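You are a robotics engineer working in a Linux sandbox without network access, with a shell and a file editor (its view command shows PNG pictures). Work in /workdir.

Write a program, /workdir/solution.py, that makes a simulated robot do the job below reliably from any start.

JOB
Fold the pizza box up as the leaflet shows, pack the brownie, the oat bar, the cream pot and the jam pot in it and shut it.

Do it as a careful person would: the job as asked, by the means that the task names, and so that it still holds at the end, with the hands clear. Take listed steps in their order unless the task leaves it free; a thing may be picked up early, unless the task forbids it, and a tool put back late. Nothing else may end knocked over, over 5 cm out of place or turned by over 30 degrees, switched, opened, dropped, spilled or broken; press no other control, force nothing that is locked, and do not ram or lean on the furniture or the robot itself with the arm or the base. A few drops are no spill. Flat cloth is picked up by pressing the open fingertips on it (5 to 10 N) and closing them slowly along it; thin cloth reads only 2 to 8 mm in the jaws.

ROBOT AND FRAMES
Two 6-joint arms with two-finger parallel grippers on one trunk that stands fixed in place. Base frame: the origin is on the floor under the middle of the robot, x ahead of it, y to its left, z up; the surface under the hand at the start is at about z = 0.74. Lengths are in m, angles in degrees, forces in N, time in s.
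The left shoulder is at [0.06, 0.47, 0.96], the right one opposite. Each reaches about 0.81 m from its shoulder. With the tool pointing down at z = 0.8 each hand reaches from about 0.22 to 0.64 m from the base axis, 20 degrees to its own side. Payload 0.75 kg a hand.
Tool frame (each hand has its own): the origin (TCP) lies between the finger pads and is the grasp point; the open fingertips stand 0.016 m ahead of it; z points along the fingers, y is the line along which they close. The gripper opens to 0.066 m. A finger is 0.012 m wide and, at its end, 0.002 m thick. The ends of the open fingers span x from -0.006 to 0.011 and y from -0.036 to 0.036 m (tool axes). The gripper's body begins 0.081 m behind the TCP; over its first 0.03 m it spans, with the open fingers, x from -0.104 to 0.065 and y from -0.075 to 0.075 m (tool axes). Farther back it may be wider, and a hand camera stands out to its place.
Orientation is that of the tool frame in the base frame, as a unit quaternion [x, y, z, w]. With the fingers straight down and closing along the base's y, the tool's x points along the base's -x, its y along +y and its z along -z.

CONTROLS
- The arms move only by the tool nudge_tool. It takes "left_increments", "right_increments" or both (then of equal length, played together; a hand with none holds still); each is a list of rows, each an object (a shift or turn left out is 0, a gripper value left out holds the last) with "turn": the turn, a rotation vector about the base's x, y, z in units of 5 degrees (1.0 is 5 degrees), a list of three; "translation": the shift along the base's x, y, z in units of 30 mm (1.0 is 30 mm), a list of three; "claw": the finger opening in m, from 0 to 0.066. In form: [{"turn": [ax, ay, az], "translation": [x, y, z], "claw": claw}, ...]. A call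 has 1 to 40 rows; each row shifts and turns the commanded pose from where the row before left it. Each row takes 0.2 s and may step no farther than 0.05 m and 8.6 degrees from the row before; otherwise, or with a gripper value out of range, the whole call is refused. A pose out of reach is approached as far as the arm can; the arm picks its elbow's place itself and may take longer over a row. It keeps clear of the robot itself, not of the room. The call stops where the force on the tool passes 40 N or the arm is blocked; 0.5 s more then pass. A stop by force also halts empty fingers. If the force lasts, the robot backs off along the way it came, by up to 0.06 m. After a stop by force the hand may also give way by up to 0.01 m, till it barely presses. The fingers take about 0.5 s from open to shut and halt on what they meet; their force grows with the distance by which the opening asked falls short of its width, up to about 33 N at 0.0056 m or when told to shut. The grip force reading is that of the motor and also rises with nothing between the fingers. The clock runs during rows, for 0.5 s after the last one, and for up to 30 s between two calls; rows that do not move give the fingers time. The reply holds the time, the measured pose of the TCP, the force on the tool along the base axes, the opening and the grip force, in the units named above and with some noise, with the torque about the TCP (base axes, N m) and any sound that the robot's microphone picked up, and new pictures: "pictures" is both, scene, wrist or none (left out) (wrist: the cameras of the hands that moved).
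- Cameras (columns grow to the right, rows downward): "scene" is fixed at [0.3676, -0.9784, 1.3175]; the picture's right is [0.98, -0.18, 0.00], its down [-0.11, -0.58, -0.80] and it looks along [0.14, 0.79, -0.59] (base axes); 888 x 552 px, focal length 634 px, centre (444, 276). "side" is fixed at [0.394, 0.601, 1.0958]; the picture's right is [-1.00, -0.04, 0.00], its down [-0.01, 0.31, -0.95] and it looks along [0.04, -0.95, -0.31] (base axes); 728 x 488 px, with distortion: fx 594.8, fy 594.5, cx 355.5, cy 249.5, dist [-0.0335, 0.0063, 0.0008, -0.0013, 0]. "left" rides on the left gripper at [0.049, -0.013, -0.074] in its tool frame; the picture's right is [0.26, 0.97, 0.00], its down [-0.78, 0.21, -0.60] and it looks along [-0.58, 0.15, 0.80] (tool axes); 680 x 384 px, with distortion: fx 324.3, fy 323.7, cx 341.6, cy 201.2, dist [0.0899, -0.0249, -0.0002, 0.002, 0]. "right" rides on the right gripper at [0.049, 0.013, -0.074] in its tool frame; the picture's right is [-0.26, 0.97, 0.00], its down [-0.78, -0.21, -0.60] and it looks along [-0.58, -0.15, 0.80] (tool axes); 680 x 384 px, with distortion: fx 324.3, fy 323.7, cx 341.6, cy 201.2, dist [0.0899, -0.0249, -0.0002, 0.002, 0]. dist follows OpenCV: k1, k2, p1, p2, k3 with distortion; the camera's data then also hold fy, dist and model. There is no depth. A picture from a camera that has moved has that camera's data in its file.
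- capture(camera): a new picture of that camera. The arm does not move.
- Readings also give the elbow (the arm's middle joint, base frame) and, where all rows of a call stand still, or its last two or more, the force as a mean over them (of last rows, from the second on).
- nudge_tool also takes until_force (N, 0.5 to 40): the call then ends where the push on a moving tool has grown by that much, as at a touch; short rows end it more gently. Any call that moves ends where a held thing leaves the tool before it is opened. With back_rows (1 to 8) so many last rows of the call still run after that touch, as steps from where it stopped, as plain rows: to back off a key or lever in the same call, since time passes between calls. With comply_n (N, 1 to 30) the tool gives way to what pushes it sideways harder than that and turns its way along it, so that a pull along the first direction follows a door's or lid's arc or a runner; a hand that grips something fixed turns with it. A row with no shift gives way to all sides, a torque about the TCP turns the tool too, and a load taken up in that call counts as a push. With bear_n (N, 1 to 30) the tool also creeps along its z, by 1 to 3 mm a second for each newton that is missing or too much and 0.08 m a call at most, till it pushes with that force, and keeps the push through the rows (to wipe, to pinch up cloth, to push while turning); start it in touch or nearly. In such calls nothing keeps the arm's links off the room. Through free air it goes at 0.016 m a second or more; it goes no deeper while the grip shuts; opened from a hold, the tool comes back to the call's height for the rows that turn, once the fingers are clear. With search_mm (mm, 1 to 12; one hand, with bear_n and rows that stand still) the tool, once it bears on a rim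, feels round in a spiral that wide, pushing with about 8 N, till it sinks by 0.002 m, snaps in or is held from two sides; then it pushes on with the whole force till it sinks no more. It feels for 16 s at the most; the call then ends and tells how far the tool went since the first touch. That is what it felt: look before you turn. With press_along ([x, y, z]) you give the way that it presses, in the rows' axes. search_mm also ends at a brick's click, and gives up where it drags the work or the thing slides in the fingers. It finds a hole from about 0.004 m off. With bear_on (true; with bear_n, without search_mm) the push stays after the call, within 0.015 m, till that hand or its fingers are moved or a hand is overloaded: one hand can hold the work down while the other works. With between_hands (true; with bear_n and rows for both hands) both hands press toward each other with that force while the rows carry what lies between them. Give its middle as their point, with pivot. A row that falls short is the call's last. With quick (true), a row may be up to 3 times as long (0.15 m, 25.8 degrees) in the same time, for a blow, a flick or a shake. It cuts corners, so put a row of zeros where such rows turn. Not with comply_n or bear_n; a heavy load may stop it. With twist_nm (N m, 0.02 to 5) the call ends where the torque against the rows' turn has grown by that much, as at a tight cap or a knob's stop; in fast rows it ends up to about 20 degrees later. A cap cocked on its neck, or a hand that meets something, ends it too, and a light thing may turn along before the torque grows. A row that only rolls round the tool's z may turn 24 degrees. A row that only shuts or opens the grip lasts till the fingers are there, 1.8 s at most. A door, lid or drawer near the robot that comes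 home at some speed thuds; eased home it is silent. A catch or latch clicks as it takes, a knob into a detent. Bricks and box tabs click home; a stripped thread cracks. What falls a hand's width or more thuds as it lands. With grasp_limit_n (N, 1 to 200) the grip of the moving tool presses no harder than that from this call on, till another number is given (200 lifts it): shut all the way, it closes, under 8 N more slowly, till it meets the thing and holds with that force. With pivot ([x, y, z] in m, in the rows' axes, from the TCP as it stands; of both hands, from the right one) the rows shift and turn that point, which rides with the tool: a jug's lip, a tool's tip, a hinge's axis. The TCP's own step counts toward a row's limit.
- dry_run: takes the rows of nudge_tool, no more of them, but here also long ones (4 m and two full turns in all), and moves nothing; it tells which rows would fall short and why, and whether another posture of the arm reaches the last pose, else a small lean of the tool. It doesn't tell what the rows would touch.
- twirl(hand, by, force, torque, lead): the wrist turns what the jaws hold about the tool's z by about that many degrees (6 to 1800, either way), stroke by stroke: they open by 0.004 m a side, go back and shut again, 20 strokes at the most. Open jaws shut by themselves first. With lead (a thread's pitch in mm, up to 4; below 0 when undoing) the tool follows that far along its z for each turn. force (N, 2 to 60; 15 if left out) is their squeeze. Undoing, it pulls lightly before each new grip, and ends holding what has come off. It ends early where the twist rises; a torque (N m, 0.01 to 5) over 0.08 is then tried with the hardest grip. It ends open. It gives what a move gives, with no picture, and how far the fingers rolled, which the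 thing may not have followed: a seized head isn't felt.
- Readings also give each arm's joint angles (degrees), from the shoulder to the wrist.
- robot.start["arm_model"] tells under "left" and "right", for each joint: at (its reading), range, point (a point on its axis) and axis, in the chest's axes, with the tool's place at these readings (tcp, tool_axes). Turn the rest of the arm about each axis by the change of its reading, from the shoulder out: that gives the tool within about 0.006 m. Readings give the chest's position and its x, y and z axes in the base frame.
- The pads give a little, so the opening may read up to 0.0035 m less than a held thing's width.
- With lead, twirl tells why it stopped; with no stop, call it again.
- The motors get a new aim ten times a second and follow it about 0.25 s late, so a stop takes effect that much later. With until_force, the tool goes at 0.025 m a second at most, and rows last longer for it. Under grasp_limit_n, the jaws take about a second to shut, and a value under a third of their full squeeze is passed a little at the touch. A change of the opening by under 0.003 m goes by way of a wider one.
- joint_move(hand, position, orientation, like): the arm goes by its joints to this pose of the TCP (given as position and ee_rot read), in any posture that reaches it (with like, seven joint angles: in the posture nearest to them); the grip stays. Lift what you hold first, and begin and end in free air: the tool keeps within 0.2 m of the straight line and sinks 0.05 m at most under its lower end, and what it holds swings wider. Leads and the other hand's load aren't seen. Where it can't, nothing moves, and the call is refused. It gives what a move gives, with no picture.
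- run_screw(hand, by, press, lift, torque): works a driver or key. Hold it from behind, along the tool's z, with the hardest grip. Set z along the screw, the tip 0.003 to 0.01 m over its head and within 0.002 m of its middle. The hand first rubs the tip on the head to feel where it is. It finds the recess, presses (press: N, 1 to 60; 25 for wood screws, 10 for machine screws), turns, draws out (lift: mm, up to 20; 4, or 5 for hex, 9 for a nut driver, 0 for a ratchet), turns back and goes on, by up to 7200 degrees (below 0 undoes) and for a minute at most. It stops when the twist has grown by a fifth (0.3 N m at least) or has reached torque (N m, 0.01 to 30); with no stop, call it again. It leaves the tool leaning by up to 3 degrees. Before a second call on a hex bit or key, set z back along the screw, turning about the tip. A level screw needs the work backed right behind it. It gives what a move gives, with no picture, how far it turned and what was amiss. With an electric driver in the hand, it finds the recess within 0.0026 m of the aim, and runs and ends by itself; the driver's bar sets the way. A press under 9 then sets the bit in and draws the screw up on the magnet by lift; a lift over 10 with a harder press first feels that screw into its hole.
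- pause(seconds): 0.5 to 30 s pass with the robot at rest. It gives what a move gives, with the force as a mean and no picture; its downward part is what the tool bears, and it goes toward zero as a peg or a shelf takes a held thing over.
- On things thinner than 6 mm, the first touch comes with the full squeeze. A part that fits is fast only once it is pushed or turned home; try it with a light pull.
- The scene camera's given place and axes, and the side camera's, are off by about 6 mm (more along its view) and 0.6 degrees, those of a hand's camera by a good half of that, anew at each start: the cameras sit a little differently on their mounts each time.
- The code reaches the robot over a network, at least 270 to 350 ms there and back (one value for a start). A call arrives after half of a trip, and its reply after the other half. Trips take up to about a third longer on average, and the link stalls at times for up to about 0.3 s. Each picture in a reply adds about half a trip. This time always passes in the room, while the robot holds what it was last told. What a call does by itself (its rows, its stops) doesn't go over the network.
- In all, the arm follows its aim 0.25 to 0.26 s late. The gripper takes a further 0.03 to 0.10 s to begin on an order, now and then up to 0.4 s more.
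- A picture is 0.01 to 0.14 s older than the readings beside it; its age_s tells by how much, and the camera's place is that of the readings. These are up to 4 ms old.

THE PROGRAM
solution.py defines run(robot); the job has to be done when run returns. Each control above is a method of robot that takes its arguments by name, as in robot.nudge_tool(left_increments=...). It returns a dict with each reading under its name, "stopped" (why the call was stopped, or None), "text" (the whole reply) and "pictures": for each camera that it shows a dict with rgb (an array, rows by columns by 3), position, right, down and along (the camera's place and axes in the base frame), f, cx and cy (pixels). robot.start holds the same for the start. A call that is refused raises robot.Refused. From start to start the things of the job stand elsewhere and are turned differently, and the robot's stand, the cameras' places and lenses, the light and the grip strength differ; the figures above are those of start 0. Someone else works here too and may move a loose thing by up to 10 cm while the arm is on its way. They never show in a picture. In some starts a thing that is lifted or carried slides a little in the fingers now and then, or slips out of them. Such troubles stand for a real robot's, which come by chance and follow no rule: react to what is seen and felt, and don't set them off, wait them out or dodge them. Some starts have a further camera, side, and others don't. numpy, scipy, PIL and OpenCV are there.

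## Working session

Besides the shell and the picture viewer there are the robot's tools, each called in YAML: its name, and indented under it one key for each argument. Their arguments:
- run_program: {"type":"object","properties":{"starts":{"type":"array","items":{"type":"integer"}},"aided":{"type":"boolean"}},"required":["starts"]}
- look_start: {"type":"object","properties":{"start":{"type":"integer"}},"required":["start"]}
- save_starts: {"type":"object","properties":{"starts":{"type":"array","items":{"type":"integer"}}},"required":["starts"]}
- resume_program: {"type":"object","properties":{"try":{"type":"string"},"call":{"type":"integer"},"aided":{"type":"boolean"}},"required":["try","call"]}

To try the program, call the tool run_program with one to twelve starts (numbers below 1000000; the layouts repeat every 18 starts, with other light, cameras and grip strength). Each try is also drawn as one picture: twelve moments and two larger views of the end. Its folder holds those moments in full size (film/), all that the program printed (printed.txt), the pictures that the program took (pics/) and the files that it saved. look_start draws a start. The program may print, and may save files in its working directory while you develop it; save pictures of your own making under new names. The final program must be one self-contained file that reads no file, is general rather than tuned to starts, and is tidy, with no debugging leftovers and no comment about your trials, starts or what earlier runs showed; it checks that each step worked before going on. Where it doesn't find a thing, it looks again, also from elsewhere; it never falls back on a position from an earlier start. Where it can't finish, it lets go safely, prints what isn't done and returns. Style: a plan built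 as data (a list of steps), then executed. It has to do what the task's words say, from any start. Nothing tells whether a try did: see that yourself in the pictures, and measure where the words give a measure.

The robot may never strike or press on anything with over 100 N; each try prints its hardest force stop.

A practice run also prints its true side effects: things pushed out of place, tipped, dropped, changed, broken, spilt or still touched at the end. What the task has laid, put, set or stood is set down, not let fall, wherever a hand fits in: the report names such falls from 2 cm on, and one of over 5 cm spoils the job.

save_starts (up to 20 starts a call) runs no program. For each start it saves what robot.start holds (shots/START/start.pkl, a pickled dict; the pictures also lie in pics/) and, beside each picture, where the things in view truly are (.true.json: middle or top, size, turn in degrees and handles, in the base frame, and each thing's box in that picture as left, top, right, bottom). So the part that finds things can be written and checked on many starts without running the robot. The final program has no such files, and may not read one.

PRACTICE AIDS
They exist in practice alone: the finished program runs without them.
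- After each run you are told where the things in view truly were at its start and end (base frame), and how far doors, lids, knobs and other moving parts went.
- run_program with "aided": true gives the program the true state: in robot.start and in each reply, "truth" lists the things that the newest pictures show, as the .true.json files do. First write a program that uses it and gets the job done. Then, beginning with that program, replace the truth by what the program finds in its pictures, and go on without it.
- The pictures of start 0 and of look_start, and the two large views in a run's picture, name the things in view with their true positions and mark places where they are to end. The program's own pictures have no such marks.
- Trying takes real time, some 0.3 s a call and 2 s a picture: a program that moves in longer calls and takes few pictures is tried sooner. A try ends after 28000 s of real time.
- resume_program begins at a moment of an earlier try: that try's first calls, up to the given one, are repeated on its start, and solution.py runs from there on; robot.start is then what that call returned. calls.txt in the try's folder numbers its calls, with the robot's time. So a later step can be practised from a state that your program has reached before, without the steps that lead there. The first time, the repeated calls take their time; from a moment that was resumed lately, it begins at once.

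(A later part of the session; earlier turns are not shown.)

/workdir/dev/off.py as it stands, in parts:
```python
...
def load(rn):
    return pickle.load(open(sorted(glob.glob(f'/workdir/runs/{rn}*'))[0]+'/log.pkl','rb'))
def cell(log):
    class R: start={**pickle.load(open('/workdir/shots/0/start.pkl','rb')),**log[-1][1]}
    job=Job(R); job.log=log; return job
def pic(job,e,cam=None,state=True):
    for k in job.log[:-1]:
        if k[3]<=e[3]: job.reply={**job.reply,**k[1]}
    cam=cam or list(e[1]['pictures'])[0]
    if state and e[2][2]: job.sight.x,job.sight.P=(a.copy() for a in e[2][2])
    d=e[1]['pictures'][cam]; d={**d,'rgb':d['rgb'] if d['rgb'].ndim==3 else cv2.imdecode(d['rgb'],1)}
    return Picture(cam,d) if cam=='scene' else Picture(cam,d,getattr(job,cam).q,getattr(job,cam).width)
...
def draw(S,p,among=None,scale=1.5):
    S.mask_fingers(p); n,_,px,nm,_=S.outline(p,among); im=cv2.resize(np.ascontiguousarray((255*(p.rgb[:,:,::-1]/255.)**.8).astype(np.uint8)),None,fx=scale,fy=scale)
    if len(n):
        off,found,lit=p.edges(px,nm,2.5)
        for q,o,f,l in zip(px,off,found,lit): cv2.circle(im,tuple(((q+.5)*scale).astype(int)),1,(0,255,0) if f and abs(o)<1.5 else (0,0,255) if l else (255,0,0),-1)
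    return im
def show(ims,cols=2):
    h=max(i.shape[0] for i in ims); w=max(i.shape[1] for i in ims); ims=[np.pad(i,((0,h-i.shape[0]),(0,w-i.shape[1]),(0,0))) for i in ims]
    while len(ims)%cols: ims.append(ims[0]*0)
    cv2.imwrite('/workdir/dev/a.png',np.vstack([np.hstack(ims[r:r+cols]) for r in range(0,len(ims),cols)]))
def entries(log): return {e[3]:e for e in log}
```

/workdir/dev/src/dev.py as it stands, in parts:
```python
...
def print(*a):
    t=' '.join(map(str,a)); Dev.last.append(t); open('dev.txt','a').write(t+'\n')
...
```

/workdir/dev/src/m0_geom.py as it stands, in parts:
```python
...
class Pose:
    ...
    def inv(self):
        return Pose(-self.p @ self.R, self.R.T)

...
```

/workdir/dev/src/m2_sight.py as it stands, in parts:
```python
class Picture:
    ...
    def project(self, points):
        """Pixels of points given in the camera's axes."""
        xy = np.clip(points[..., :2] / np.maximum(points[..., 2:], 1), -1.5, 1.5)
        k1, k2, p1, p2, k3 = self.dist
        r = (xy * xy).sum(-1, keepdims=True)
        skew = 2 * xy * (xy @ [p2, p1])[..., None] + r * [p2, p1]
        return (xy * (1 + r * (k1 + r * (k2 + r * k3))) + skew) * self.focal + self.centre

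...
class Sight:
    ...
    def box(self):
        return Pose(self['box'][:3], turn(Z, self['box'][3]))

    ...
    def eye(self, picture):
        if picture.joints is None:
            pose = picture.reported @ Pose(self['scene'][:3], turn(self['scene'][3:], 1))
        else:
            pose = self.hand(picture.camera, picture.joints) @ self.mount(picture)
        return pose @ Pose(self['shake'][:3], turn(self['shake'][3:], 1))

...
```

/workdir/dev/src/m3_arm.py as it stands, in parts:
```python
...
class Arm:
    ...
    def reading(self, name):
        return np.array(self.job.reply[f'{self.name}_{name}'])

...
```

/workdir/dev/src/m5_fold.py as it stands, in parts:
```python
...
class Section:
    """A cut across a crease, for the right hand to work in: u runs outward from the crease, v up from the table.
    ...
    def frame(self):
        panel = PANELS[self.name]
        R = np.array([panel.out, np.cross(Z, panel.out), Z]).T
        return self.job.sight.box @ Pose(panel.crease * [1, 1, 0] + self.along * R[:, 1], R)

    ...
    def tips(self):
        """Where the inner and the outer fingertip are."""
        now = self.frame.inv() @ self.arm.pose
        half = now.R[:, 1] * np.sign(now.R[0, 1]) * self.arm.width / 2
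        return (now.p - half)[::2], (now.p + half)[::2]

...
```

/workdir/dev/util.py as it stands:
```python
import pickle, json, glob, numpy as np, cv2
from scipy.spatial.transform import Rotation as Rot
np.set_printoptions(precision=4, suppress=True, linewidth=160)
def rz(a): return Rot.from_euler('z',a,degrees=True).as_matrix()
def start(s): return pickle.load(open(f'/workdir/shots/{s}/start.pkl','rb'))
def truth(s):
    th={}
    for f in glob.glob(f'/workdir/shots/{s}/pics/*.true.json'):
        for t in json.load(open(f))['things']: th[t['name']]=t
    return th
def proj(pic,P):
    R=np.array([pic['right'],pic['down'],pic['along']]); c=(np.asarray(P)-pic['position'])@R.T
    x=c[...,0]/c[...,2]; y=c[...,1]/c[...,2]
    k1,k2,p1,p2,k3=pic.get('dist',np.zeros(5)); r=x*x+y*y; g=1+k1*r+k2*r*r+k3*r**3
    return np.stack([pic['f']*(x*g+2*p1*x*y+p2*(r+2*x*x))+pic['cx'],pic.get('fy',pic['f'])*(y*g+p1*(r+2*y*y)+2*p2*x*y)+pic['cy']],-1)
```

```bash
cd /workdir/runs; for s in 1 6 2 14; do echo == $s; grep -v MARK 079_start$s/dev.log | cut -c1-200 | tail -13; done
```

```text
== 1
  see 291 fold_ LBE  LS=79/80 LBE=77/77 box=[ 400. -274.  169.] e=[ 2.4 -7.1] t=566
  see 305 fold_ LBE  LS=79/79 LBE=89/88 box=[ 400. -277.  169.] e=[ 2.8 -6.9] t=603
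  see 327 fold WT  WT=22/20 box=[ 398. -279.  169.] e=[ 2.3 -7.3] t=643
  see 341 fold WT  WT=36/37 box=[ 399. -283.  169.] e=[ 2.5 -7.1] t=676
  see 355 fold WT  WT=60/61 box=[ 397. -285.  169.] e=[ 2. -8.] t=708
  see 372 fold FW  FW=96/21 RS=81/81 LS=79/79 box=[ 394. -301.  168.] e=[ 1.9 -7. ] t=736
  see 375 strai RS  FW=93/21 box=[ 394. -300.  168.] e=[ 2.2 -6.3] t=743
  see 382 strai RS  FW=93/14 RS=86/86 box=[ 396. -300.  168.] e=[ 2.8 -6.7] t=755
  see 385 strai LS  FW=92/14 box=[ 396. -299.  168.] e=[ 2.9 -6.4] t=760
  see 392 strai LS  FW=92/10 LS=86/86 box=[ 396. -299.  168.] e=[ 2.7 -6.2] t=773
  see 395 roll_  FW=92/10 box=[ 395. -300.  168.] e=[ 2.4 -6.7] t=779
TROUBLE 420 roll_ the tabs have not clicked home
END FW=10 IW=6 LBE=88 LFE=77 LW=1 LS=86 RBE=86 RFE=79 RS=86 WT=61 box=[ 393. -293.  741.] 169.0 tilt=0
== 6
  see 286 fold_ LBE  LS=80/81 LBE=88/86 box=[ 380. -271.  172.] e=[ 5.2 -7.6] t=568
  see 308 fold WT  WT=22/20 box=[ 380. -273.  172.] e=[ 7.5 -8. ] t=607
318 fold WT r in[-20.4   3.9] out[-3.8 18.8] F=[1. 1. 5.] slid=7 q4=91,33 w=22.3 g=0 stopped in row 9 (right hand): the held thing left the tool; the commanded pose   
319 fold WT r in[-20.3   4. ] out[-3.5 19.1] F=[-1.  1.  4.] slid=7 q4=91,33 w=22.6 g=0 stopped in row 1 (right hand): the held thing left the tool; the commanded pose   
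  see 322 fold WT  WT=56/57 box=[ 378. -288.  172.] e=[ 7.  -6.9] t=633
  see 339 fold FW  FW=77/23 RS=83/83 LS=81/80 box=[ 374. -305.  172.] e=[ 6.2 -7.1] t=661
  see 342 strai RS  FW=76/23 box=[ 374. -304.  172.] e=[ 6.3 -6.2] t=667
  see 349 strai RS  FW=76/16 RS=86/87 box=[ 376. -303.  172.] e=[ 6.4 -6.7] t=680
  see 352 strai LS  FW=76/16 box=[ 377. -302.  172.] e=[ 6.8 -6.2] t=684
  see 359 strai LS  FW=76/9 LS=85/86 box=[ 375. -303.  172.] e=[ 5.5 -6.9] t=697
  see 362 roll_  FW=76/9 box=[ 376. -303.  172.] e=[ 6.  -7.2] t=704
TROUBLE 389 roll_ the tabs have not clicked home
END FW=9 IW=6 LBE=86 LFE=76 LW=1 LS=86 RBE=87 RFE=80 RS=87 WT=57 box=[ 370. -296.  741.] 173.0 tilt=0
== 2
edge 252
38 fold RS r in[-15.3   2.2] out[47.1  1.5] F=[1. 2. 2.] slid=-7 q4=-4,41 w=62.4 g=1 stopped in row 2 (right hand): the force on the tool passed its limit at 40 N (t  
  see 48 fold RS  RS=5/0 RFE=-2/0 RBE=-7/0 box=[ 483. -305.  146.] e=[-6.1  4.5] t=88
  see 63 fold RS  RS=4/1 RFE=-1/0 RBE=-3/0 box=[ 481. -305.  146.] e=[-5.7  4.6] t=115
  see 77 fold RS  RS=4/0 RFE=-2/0 RBE=-3/0 box=[ 479. -307.  146.] e=[-6.   4.1] t=141
  see 91 fold RS  RS=4/0 RFE=-2/0 RBE=-3/0 box=[ 477. -307.  146.] e=[-5.6  4.3] t=167
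  see 104 fold RS  RS=5/0 RFE=-2/0 RBE=-7/0 box=[ 476. -307.  146.] e=[-6.3  4.1] t=191
  see 117 fold RS  RS=4/0 RFE=-2/0 RBE=-3/0 box=[ 474. -307.  146.] e=[-6.   4.6] t=215
  see 131 fold RS  RS=4/0 RFE=-2/0 RBE=-3/0 box=[ 472. -307.  147.] e=[-6.1  4.6] t=241
  see 144 fold RS  RS=5/1 RFE=-2/0 RBE=-7/0 box=[ 470. -308.  147.] e=[-6.1  4.5] t=266
TROUBLE 144 fold RS the right side does not stay up
END RS=1 box=[ 476. -312.  741.] 146.0 tilt=0
== 14
  see 163 fold_ RFE  RS=57/83 RFE=20/80 RBE=-25/-10 box=[ 381. -285.  171.] e=[ 0.7 -2.5] t=317
169 fold_ RFE r p=[ 65.5 -72.4   3.6] d=[ 3.4 -9.7 -0.6] dr=[ 0.8  0.4 31. ] F=[3. 4. 1.] w=18.6 g=0 stopped in row 16 (right hand): the held thing left the tool; the commanded pose  
  see 175 fold_ RFE  RS=51/86 RFE=16/80 RBE=-25/-10 box=[ 376. -300.  174.] e=[ 0.4 -2.6] t=344
  see 178 fold_ RFE  RS=51/86 RFE=16/80 RBE=-25/-10 box=[ 377. -299.  174.] e=[ 0.5 -2.3] t=350
  see 188 fold_ RFE  RS=49/86 RFE=16/80 RBE=-25/-10 box=[ 377. -299.  174.] e=[ 0.6 -2.4] t=364
  see 191 fold_ RFE  RS=49/86 RFE=16/80 RBE=-25/-10 box=[ 376. -299.  174.] e=[ 0.4 -2.4] t=368
  see 201 fold_ RFE  RS=51/86 RFE=16/80 RBE=-25/-10 box=[ 376. -299.  174.] e=[ 0.2 -2.3] t=382
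  see 204 fold_ RFE  RS=51/86 RFE=16/80 RBE=-25/-10 box=[ 376. -299.  174.] e=[ 0.4 -2. ] t=386
  see 214 fold_ RFE  RS=45/86 RFE=16/80 RBE=-25/-10 box=[ 377. -299.  174.] e=[ 0.5 -2.1] t=400
  see 217 fold_ RFE  RS=45/86 RFE=16/80 RBE=-25/-10 box=[ 377. -299.  174.] e=[ 0.6 -2.2] t=404
  see 227 fold_ RFE  RS=45/86 RFE=16/80 RBE=-25/-10 box=[ 376. -299.  174.] e=[ 0.3 -2.2] t=419
TROUBLE 227 fold_ RFE the box does not slide along
END LBE=-8 LFE=-8 LS=85 RBE=-10 RFE=80 RS=86 box=[ 376. -297.  742.] 174.0 tilt=0
```

```bash
cd /workdir/dev; cat > t17.py <<'E'
from off import *
rn=sys.argv[1]; lo,hi=int(sys.argv[2]),int(sys.argv[3]); name=sys.argv[4]
log=load(rn); job=cell(log); E=entries(log)
last=[e for e in log[:-1] if e[3]<=lo+8 and e[2][2]][-1]
st=pickle.load(open(glob.glob(f'/workdir/runs/{rn}*')[0]+'/states.pkl','rb')); k=max(n for n in st if n<=lo); job.sight.x,job.sight.P=st[k]['x'],st[k]['P']
pic(job,last,state=False); cut=Section(job,name)
for e in log[:-1]:
    job.reply={**job.reply,**e[1]}
    if lo<=e[3]<=hi and e[2][0]!='capture':
        a,b=cut.tips(); t=e[1]['text']
        print(e[3],e[2][0][:5],len(e[2][1].get('right_increments',[])),a,b,(job.right.reading('wrist_force')@cut.frame.R).round(),'w=%.1f'%job.right.width,'g=%.0f'%job.right.reading('finger_force'),(e[1]['stopped'] or '')[28:70],'click'*t.count('click'))
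E
python t17.py 079_start0 433 464 'front wall'; python t17.py 079_start4 405 434 'front wall'; python t17.py 068 391 416 'front wall'
```

```text
434 nudge 3 [21.7 83.6] [ 68.5 110.6] [ 3. -1.  1.] w=54.0 g=0  
435 nudge 2 [22.2 83. ] [ 68.8 110.3] [ 1. -1.  3.] w=54.0 g=0  
436 nudge 2 [21.2 78.8] [ 67.7 106.2] [-1.  2.  2.] w=54.0 g=0  
437 nudge 6 [ 8. 68.] [54.5 94.8] [ 4. -5.  2.] w=53.6 g=0  
438 nudge 6 [-8.5 62. ] [38.1 88.5] [ 5. -6. -2.] w=53.6 g=0  
439 nudge 5 [-16.8  62.3] [33. 82.] [-3.  5.  2.] w=53.6 g=0  
440 nudge 5 [-28.   56.1] [23.6 70.4] [-4.  5.  4.] w=53.6 g=0  
441 nudge 6 [-35.7  45.3] [17.8 48.7] [-6.  4.  4.] w=53.6 g=0  
442 nudge 3 [-38.5  42.2] [15.1 42.7] [-5.  3.  4.] w=53.6 g=0  
443 nudge 6 [-35.8  37.6] [10.8 38.2] [ 3.  0. 16.] w=46.6 g=0  
444 nudge 5 [-34.6  34. ] [11.6 34.7] [ 4.  2. 19.] w=46.2 g=0  
445 nudge 4 [-49.4  12.4] [-2.4 10.8] [-2.  1.  2.] w=47.0 g=0  
446 nudge 6 [-34.6  17.5] [ 3.1 17.3] [ 4. -6. -4.] w=37.7 g=0  
447 nudge 2 [-33.6  16.5] [-2.5 16.4] [ 7. -8. -3.] w=31.1 g=0  
448 nudge 6 [-27.3  12.2] [ 3.8 12.5] [-6.  5.  2.] w=31.1 g=0  
449 nudge 5 [-23.6   6.6] [0.4 5.9] [-7.  5.  3.] w=24.1 g=1  
450 nudge 3 [-19.9   5.1] [1.5 3.6] [-5.  4.  2.] w=21.5 g=0  
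451 nudge 3 [-16.1   5.3] [-0.6  4.2] [-7.  6.  4.] w=15.5 g=3  
452 nudge 3 [-13.2   6. ] [1.2 4.9] [ 3. -3.  1.] w=14.4 g=1 ): the held thing left the tool; the comma 
453 nudge 3 [-11.7   7.5] [-0.7  6.8] [ 0. -1.  0.] w=11.1 g=2 ): the held thing left the tool; the comma 
454 nudge 3 [-10.6   7.4] [0.9 6.7] [-7.  7.  5.] w=11.5 g=2  
455 nudge 5 [-13.    7.1] [-1.5  7. ] [ 5. -3. -5.] w=11.5 g=3  
456 nudge 3 [-8.1  9.8] [-1.8  9.7] [ 4. -2.  0.] w=6.3 g=2 ): the held thing left the tool; the comma 
457 nudge 4 [-7.8 10.2] [-1.5 10.1] [-0. -1. -1.] w=6.3 g=2  
458 nudge 4 [-12.3   3.3] [-5.6  3.2] [ 2. -1.  6.] w=6.7 g=4  
459 nudge 4 [-12.5   2.7] [-6.2  2.6] [ 5. -5. 16.] w=6.3 g=3  
460 nudge 4 [-12.6   2.6] [-6.3  2.5] [ 7. -6. 21.] w=6.3 g=3  
461 nudge 5 [-13.5   3.8] [-7.6  4.4] [-6.  5.  1.] w=5.9 g=2 ): the held thing left the tool; the comma 
462 nudge 4 [-5.   9.4] [1.3 9.3] [-7.  5.  2.] w=6.3 g=3  
463 nudge 4 [-29.7   9.4] [25.8  9.2] [ 1. -1. -0.] w=55.5 g=0  
464 nudge 8 [-24.7  76.6] [40.8 75.7] [-4.  3. -2.] w=65.5 g=0  
406 nudge 3 [23.3 84.8] [ 69.8 112.2] [ 1. -1.  2.] w=53.9 g=0  
407 nudge 2 [20.7 78.7] [ 67.3 105.7] [0. 0. 2.] w=53.9 g=0  
408 nudge 2 [21.1 76.6] [ 67.8 103.5] [-4.  6.  1.] w=53.9 g=0  
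409 nudge 5 [ 6.8 66.4] [53.5 93.2] [ 5. -6. -2.] w=53.8 g=0  
410 nudge 6 [-9.  62.8] [37.6 89.8] [ 5. -5. -2.] w=53.8 g=0  
411 nudge 5 [-18.6  59.6] [31.9 78.1] [-4.  5.  2.] w=53.8 g=0  
412 nudge 4 [-28.3  54.7] [23.8 68.4] [-4.  6.  2.] w=53.8 g=0  
413 nudge 6 [-35.4  45.1] [18.3 48.7] [-6.  5.  4.] w=53.8 g=0  
414 nudge 3 [-38.6  42.4] [15.3 43.3] [-6.  5.  5.] w=53.9 g=0  
415 nudge 6 [-38.   32.2] [ 8.8 32.3] [ 3. -3.  8.] w=46.8 g=0  
416 nudge 3 [-40.3  28.3] [ 6.6 28.1] [ 2. -2.  7.] w=46.9 g=0  
417 nudge 3 [-36.9  21.3] [ 1.1 21.2] [ 2. -1.  7.] w=38.0 g=1  
418 nudge 3 [-31.9  16. ] [ 1.1 15.9] [-5.  3.  4.] w=33.0 g=5  
419 nudge 6 [-27.6   7.8] [3.9 8. ] [-2.  1.  6.] w=31.5 g=2  
420 nudge 3 [-24.3   4.8] [0.1 4. ] [ 3. -2. -0.] w=24.4 g=2 ): the held thing left the tool; the comma 
421 nudge 3 [-23.9   5.3] [0.5 4.5] [-6.  5.  1.] w=24.5 g=2  
422 nudge 3 [-19.9   7.1] [2.1 5.5] [-4.  2.  2.] w=22.1 g=2  
423 nudge 3 [-15.   7.] [1.5 6. ] [-8.  5.  2.] w=16.6 g=10  
424 nudge 3 [-17.2   7.6] [7.6 6. ] [-3.  3.  0.] w=24.9 g=0 ): the held thing left the tool; the comma 
425 nudge 3 [-10.6   6.4] [0.5 5.7] [-7.  6.  2.] w=11.1 g=1  
426 nudge 5 [-12.7   7. ] [-1.7  6.9] [ 8. -6. -4.] w=11.0 g=1  
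427 nudge 3 [-8.6  7.8] [-0.2  7.7] [-5.  5. -1.] w=8.4 g=21  
428 nudge 4 [-9.5  3.8] [-1.1  3.7] [ 2. -2. 12.] w=8.4 g=22  
429 nudge 4 [-9.6  3.6] [-1.2  3.6] [ 7. -7. 17.] w=8.4 g=21  
430 nudge 4 [-9.7  3.3] [-1.3  3.3] [ 7. -7. 17.] w=8.4 g=21  
431 nudge 5 [-11.4   2.8] [-2.1  4. ] [11. -9. 14.] w=9.4 g=17  
432 nudge 5 [-8.7  8.9] [-0.1  8.8] [-6.  5.  0.] w=8.6 g=15  
433 nudge 4 [-32.2   9.4] [23.3  9. ] [-2.  2. -0.] w=55.5 g=0  
434 nudge 8 [-26.8  77.9] [39.2 77. ] [-1.  0. -5.] w=66.0 g=0  
392 nudge 3 [20.8 85.9] [ 67.5 112.9] [ 2. -2.  2.] w=54.0 g=0  
393 nudge 2 [21.3 85.2] [ 67.9 112.6] [ 1. -1.  3.] w=54.0 g=0  
394 nudge 2 [20.2 79.9] [ 66.9 107. ] [-1.  2.  2.] w=54.0 g=0  
395 nudge 7 [ 5.4 69.6] [51.7 96.6] [ 3. -4.  1.] w=53.6 g=0  
396 nudge 6 [-10.4  60.1] [36.1 86.7] [ 5. -6. -1.] w=53.6 g=0  
397 nudge 4 [-17.6  60.5] [32.6 79.3] [-5.  5.  3.] w=53.6 g=0  
398 nudge 5 [-27.8  54.9] [23.9 69. ] [-3.  3.  2.] w=53.6 g=0  
399 nudge 6 [-36.   45.1] [17.5 48.6] [-5.  5.  4.] w=53.6 g=0  
400 nudge 3 [-38.1  42.4] [15.5 43.3] [-2.  3.  4.] w=53.6 g=0  
401 nudge 6 [-40.8  29.2] [ 5.8 29. ] [ 1. -1.  6.] w=46.6 g=0  
402 nudge 4 [-35.   23.4] [ 3.1 23.2] [-5.  5.  7.] w=38.1 g=1  
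403 nudge 3 [-29.4  18.5] [ 2.4 18.7] [ 3. -1.  9.] w=31.8 g=3  
404 nudge 3 [-26.8  16.6] [ 1.3 16.8] [ 3. -3.  1.] w=28.1 g=2 ): the held thing left the tool; the comma 
405 nudge 3 [-25.1  16.6] [ 0.4 16.7] [-4.  5.  3.] w=25.5 g=4  
406 nudge 3 [-23.   15.8] [-0.1 15.7] [-5.  4.  5.] w=22.9 g=3  
407 nudge 3 [-17.8  15.1] [ 2.2 15.2] [-10.   7.  12.] w=20.0 g=31  
408 nudge 3 [-16.3  15.1] [ 3.3 15.2] [-10.   6.  12.] w=19.6 g=31  
409 nudge 3 [-14.7  15.1] [ 4.5 15.1] [-10.   6.  13.] w=19.2 g=29  
410 nudge 4 [-14.5  14.9] [ 4.7 15. ] [-3.  0. 30.] w=19.2 g=28  
411 nudge 4 [-14.3  14.9] [ 4.6 15. ] [-1.  2.  4.] w=18.9 g=28 ): the force on the tool passed its limit  
412 nudge 4 [-13.4  14.8] [ 4.7 14.9] [ 2. -6. 36.] w=18.1 g=26  
413 nudge 5 [-11.7   8.6] [-0.  10.3] [ 6. -6. 17.] w=11.8 g=14  
414 nudge 5 [-7.4  7.6] [1.1 7.6] [-1.  1.  1.] w=8.5 g=16  clickclick
415 nudge 4 [-31.2   8.8] [24.3  8.5] [-6.  5.  1.] w=55.5 g=0  
416 nudge 8 [-25.   78.2] [40.5 77.4] [-2.  1. -4.] w=65.5 g=0  
```

```bash
cd /workdir/dev; python - <<'E'
import cv2,numpy as np,glob
ims=[]
for s in (0,3,9):
    fs=sorted(glob.glob(f'/workdir/runs/079_start{s}/film/*')); print([f.split('/')[-1] for f in fs])
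E
python v.py 79_0 3 600 433:r 432:s:330,150,600,380 430:r; cp a.png b.png; python v.py 68 3 600 391:r 390:s:330,150,600,380 407:r;  python - <<'E'
import cv2,numpy as np
a,b=cv2.imread('b.png'),cv2.imread('a.png'); cv2.imwrite('a.png',np.vstack([a,b]))
E
```

```text
['00_0s.png', '01_93s.png', '02_174s.png', '03_316s.png', '04_411s.png', '05_494s.png', '06_582s.png', '07_690s.png', '08_763s.png', '09_813s.png', '10_837s.png', '11_911s.png']
['00_0s.png', '01_62s.png', '02_163s.png', '03_269s.png', '04_366s.png', '05_458s.png', '06_521s.png', '07_649s.png', '08_716s.png', '09_771s.png', '10_808s.png', '11_871s.png']
['00_0s.png', '01_84s.png', '02_189s.png', '03_311s.png', '04_421s.png', '05_514s.png', '06_631s.png', '07_736s.png', '08_827s.png', '09_853s.png', '10_905s.png', '11_980s.png']
```

View /workdir/dev/a.png

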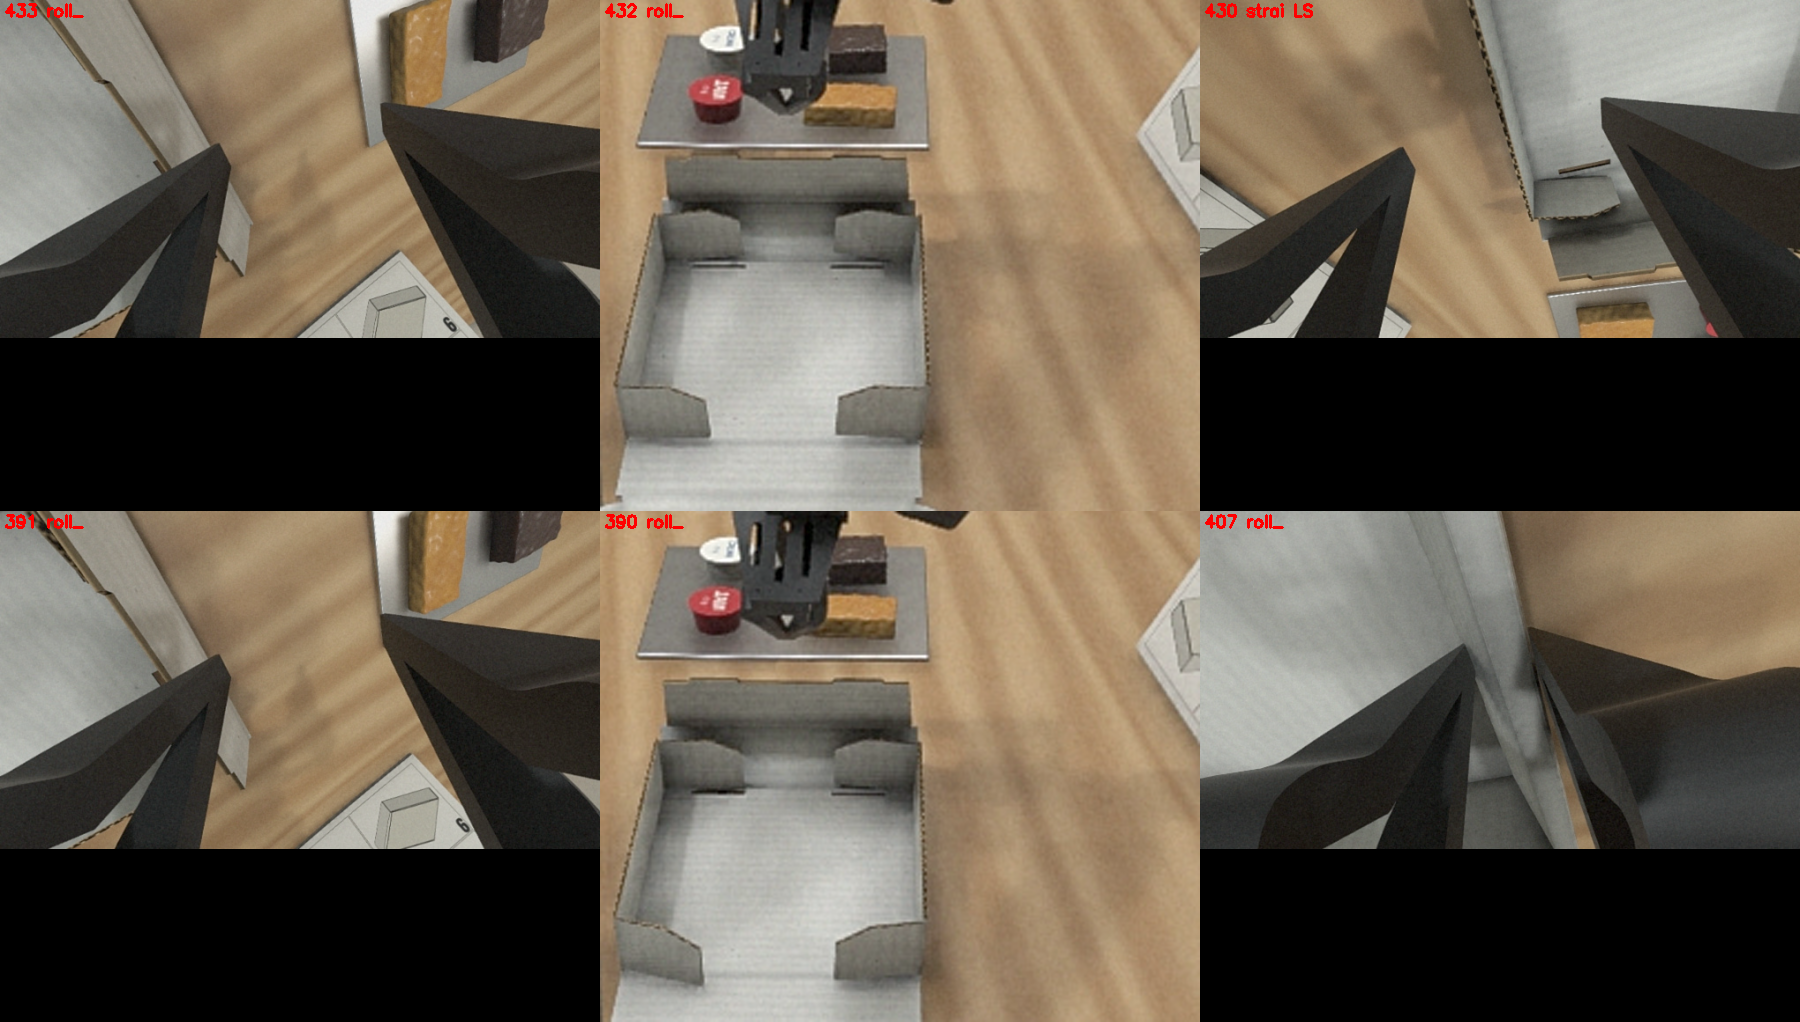

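```bash
cd /workdir/dev; cat t13.py; python t17.py 079_start2 30 62 'right side'; grep -v MARK ../runs/079_start14/dev.log | cut -c1-200 | head -16
```

```text
from off import *
log=load(sys.argv[1]); job=cell(log); E=entries(log); S=job.sight; ims=[]
lo,hi=int(sys.argv[2]),int(sys.argv[3]); showing=[int(a) for a in sys.argv[4:]]
ns=[n for n in sorted(E) if lo<=n<=hi and E[n][1].get('pictures')]
for n in ns:
    e=E[n]; p=pic(job,e); t=tr(e); b=t.get('pizza box')
    S.mask_fingers(p); k,_,px,nm,_=S.outline(p); o,f,l=p.edges(px,nm,2.5) if len(k) else (np.zeros(0),)*3
    print(n,e[0],p.camera,'pre',S['box'],'err',S['box'][:2]-np.array(b['centre'][:2])*1000 if b else None,'n',len(k),'lit',l.sum(),'near',(f&(abs(o)<1.5)).sum() if len(k) else 0,'L',S['left joints'],S['left foot'])
    if n in showing: ims.append(draw(S,p,scale=1.0 if p.camera=='scene' else 1.3))
if ims: show(ims)
30 nudge 2 [-16.9  10. ] [48.9  4.9] [0. 3. 2.] w=66.0 g=0  
31 nudge 2 [-16.4  10.7] [49.4  6.1] [2. 5. 2.] w=66.0 g=0  
32 nudge 2 [-18.4   5.9] [47.5  1. ] [1. 3. 3.] w=66.0 g=0  
33 nudge 3 [-18.8   4. ] [46.7 -1.1] [-1. -0. 14.] w=65.7 g=0  
34 nudge 2 [-18.7   2. ] [47.3  0.7] [-0. -1. 20.] w=66.0 g=0  
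35 nudge 3 [-18.1   2.1] [47.2 -1.2] [-5. -8. 30.] w=65.4 g=0  
36 nudge 6 [-15.8   1.6] [46.2 -1.4] [ 6.  4. 26.] w=62.0 g=5  
37 nudge 1 [-15.4   1.9] [44.1  1.1] [ 3.  3. 24.] w=59.5 g=7  
38 nudge 3 [-15.3   2.2] [47.1  1.5] [1. 2. 2.] w=62.4 g=1 ): the force on the tool passed its limit  
39 nudge 2 [-17.5   2. ] [47.7 -1.2] [-5. -7. 28.] w=65.3 g=0  
40 nudge 4 [-14.7   1.8] [45.5 -1.2] [ 9.  1. 26.] w=60.3 g=9  
41 nudge 3 [-14.6   1.8] [44.5  8.9] [ 9.  4. 27.] w=59.5 g=9  
42 nudge 5 [-14.2   2.5] [33. 23.] [ 9.  5. 26.] w=51.5 g=0  
43 nudge 7 [-14.3   3.2] [21.5 33.3] [ 6.  5. 26.] w=46.8 g=0  
44 pause 0 [-14.4   3.2] [21.1 33. ] [ 7.  4. 25.] w=46.3 g=0  
45 nudge 5 [-14.5   3.3] [28.4 39.6] [-4. -3. 19.] w=56.2 g=0  
46 nudge 10 [-25.1  79.1] [40.4 79.9] [-4. -8. -2.] w=65.5 g=0  
49 nudge 7 [-14.6  22.5] [50.9 19.2] [ 0. -2.  2.] w=65.5 g=0  
50 nudge 2 [-13.8   7.7] [51.7  5.4] [3. 7. 3.] w=65.5 g=0  
51 nudge 2 [-14.5   6.3] [51.   4.2] [-2. -7. -4.] w=65.5 g=0  
52 nudge 1 [-12.8   6.3] [52.7  3.8] [-1. -3.  2.] w=65.5 g=0  
53 nudge 3 [-11.3   1.9] [54.6 -0.3] [-3. -7. 18.] w=65.9 g=1  
54 nudge 4 [-11.1   1.7] [45.7 -0.1] [ 5.  1. 20.] w=56.8 g=10  
55 nudge 3 [-10.7   2. ] [39.7  9.7] [ 6.  2. 18.] w=51.0 g=0  
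56 nudge 4 [-9.7  2.5] [31.  18.9] [ 4.  0. 17.] w=43.9 g=0  
57 nudge 5 [-9.5  3.3] [21.4 28.5] [ 7.  4. 18.] w=39.9 g=0  
58 nudge 3 [-9.5  3.4] [19.7 30. ] [ 8.  6. 21.] w=39.5 g=0  
59 pause 0 [-9.6  3.4] [19.5 30. ] [ 7.  6. 22.] w=39.4 g=0  
60 nudge 5 [-9.7  3.4] [26.8 37.2] [-6. -4. 13.] w=49.7 g=0  
61 nudge 11 [-19.3  83.4] [46.7 83.8] [-3. -8. -2.] w=66.0 g=0  
edge 216
37 fold RS r in[-13.1   1.7] out[46.9  1.6] F=[ 5.  1. 10.] slid=-1 q4=5,27 w=60.0 g=0 stopped in row 2 (right hand): the force on the tool passed its limit at 40 N (t  
42 fold RS r in[-14.8   4.5] out[23.8 37. ] F=[-7. -2.  6.] slid=-1 q4=13,79 w=50.5 g=3 stopped in row 8 (right hand): the force on the tool passed its limit at 40 N (t  
  see 46 fold RS  RS=27/28 RFE=-0/0 RBE=4/0 box=[ 361. -245.  201.] e=[-0.7 -0.4] t=83
55 fold RS r in[-18.4   4.4] out[11.4 29.7] F=[-6. -2.  7.] slid=-1 q4=13,80 w=39.1 g=0 stopped in row 2 (right hand): the held thing left the tool; the commanded pose   
  see 59 fold RS  RS=48/48 RFE=0/0 RBE=2/0 box=[ 362. -246.  202.] e=[-1.2 -1.8] t=106
  see 72 fold RS  RS=85/86 RFE=1/-10 RBE=-26/-10 box=[ 363. -245.  202.] e=[-0.6 -1.5] t=138
  see 80 set_s  RS=84/85 RFE=1/-10 RBE=-26/-10 box=[ 402. -274.  171.] e=[-0.3 -1.4] t=155
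  see 83 fold LS  RFE=1/-10 RBE=-26/-10 box=[ 402. -274.  171.] e=[-0.2 -0.7] t=160
  see 103 fold LS  RFE=1/-10 RBE=-25/-10 LS=31/31 LFE=0/0 LBE=-4/0 box=[ 396. -275.  171.] e=[-0.1 -1.3] t=194
112 fold LS r in[-27.3   5.2] out[-14.9  16.3] F=[-1.  1.  3.] slid=-0 q4=-96,30 w=16.7 g=2 stopped in row 10 (right hand): the held thing left the tool; the commanded pose  
  see 116 fold LS  RFE=2/-10 RBE=-25/-10 LS=69/70 LFE=-1/-1 LBE=-32/-1 box=[ 388. -276.  171.] e=[-0.5 -1.5] t=220
  see 130 fold LS  RFE=2/-10 RBE=-25/-10 LS=84/85 LFE=-2/-8 LBE=-9/-8 box=[ 383. -278.  171.] e=[-0.4 -1. ] t=253
  see 133 fold_ RFE  RFE=2/-10 RBE=-25/-10 LFE=-2/-8 box=[ 383. -279.  171.] e=[-0.  -1.9] t=258
  see 145 fold_ RFE  RS=70/86 RFE=17/41 RBE=-25/-10 box=[ 383. -284.  171.] e=[ 0.4 -2.4] t=279
  see 148 fold_ RFE  RS=70/86 RFE=17/41 RBE=-25/-10 box=[ 383. -285.  171.] e=[ 0.5 -2.7] t=284
```

```bash
cd /workdir/dev; cat > t18.py <<'E'
# overlay of the state AFTER a look: t18.py run:n ...
from off import *
ims=[]
for a in sys.argv[1:]:
    rn,n=a.split(':'); n=int(n); log=load(rn); job=cell(log); E=entries(log); st=pickle.load(open(glob.glob(f'/workdir/runs/{rn}*')[0]+'/states.pkl','rb'))
    for k in (n-1,n):
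        if not E[k][1].get('pictures'): continue
        p=pic(job,E[k]); S=job.sight; S.x,S.P=st[n]['x'].copy(),st[n]['P']; S.x[S.index['shake']]=0
        if p.camera=='scene':
            c=p.project(S.eye(p).inv()(S.box([0,0,0]))); x0,y0=int(np.clip(c[0]-170,0,548)*2.5),int(np.clip(c[1]-100,0,360)*2.5); ims.append(draw(S,p,scale=2.5)[y0:y0+480,x0:x0+850])
        else: ims.append(draw(S,p,scale=1.25))
show(ims)
E
python t18.py 079_start14:72 079_start14:145 079_start1:372 079_start6:339
```

```text
(no output)
```

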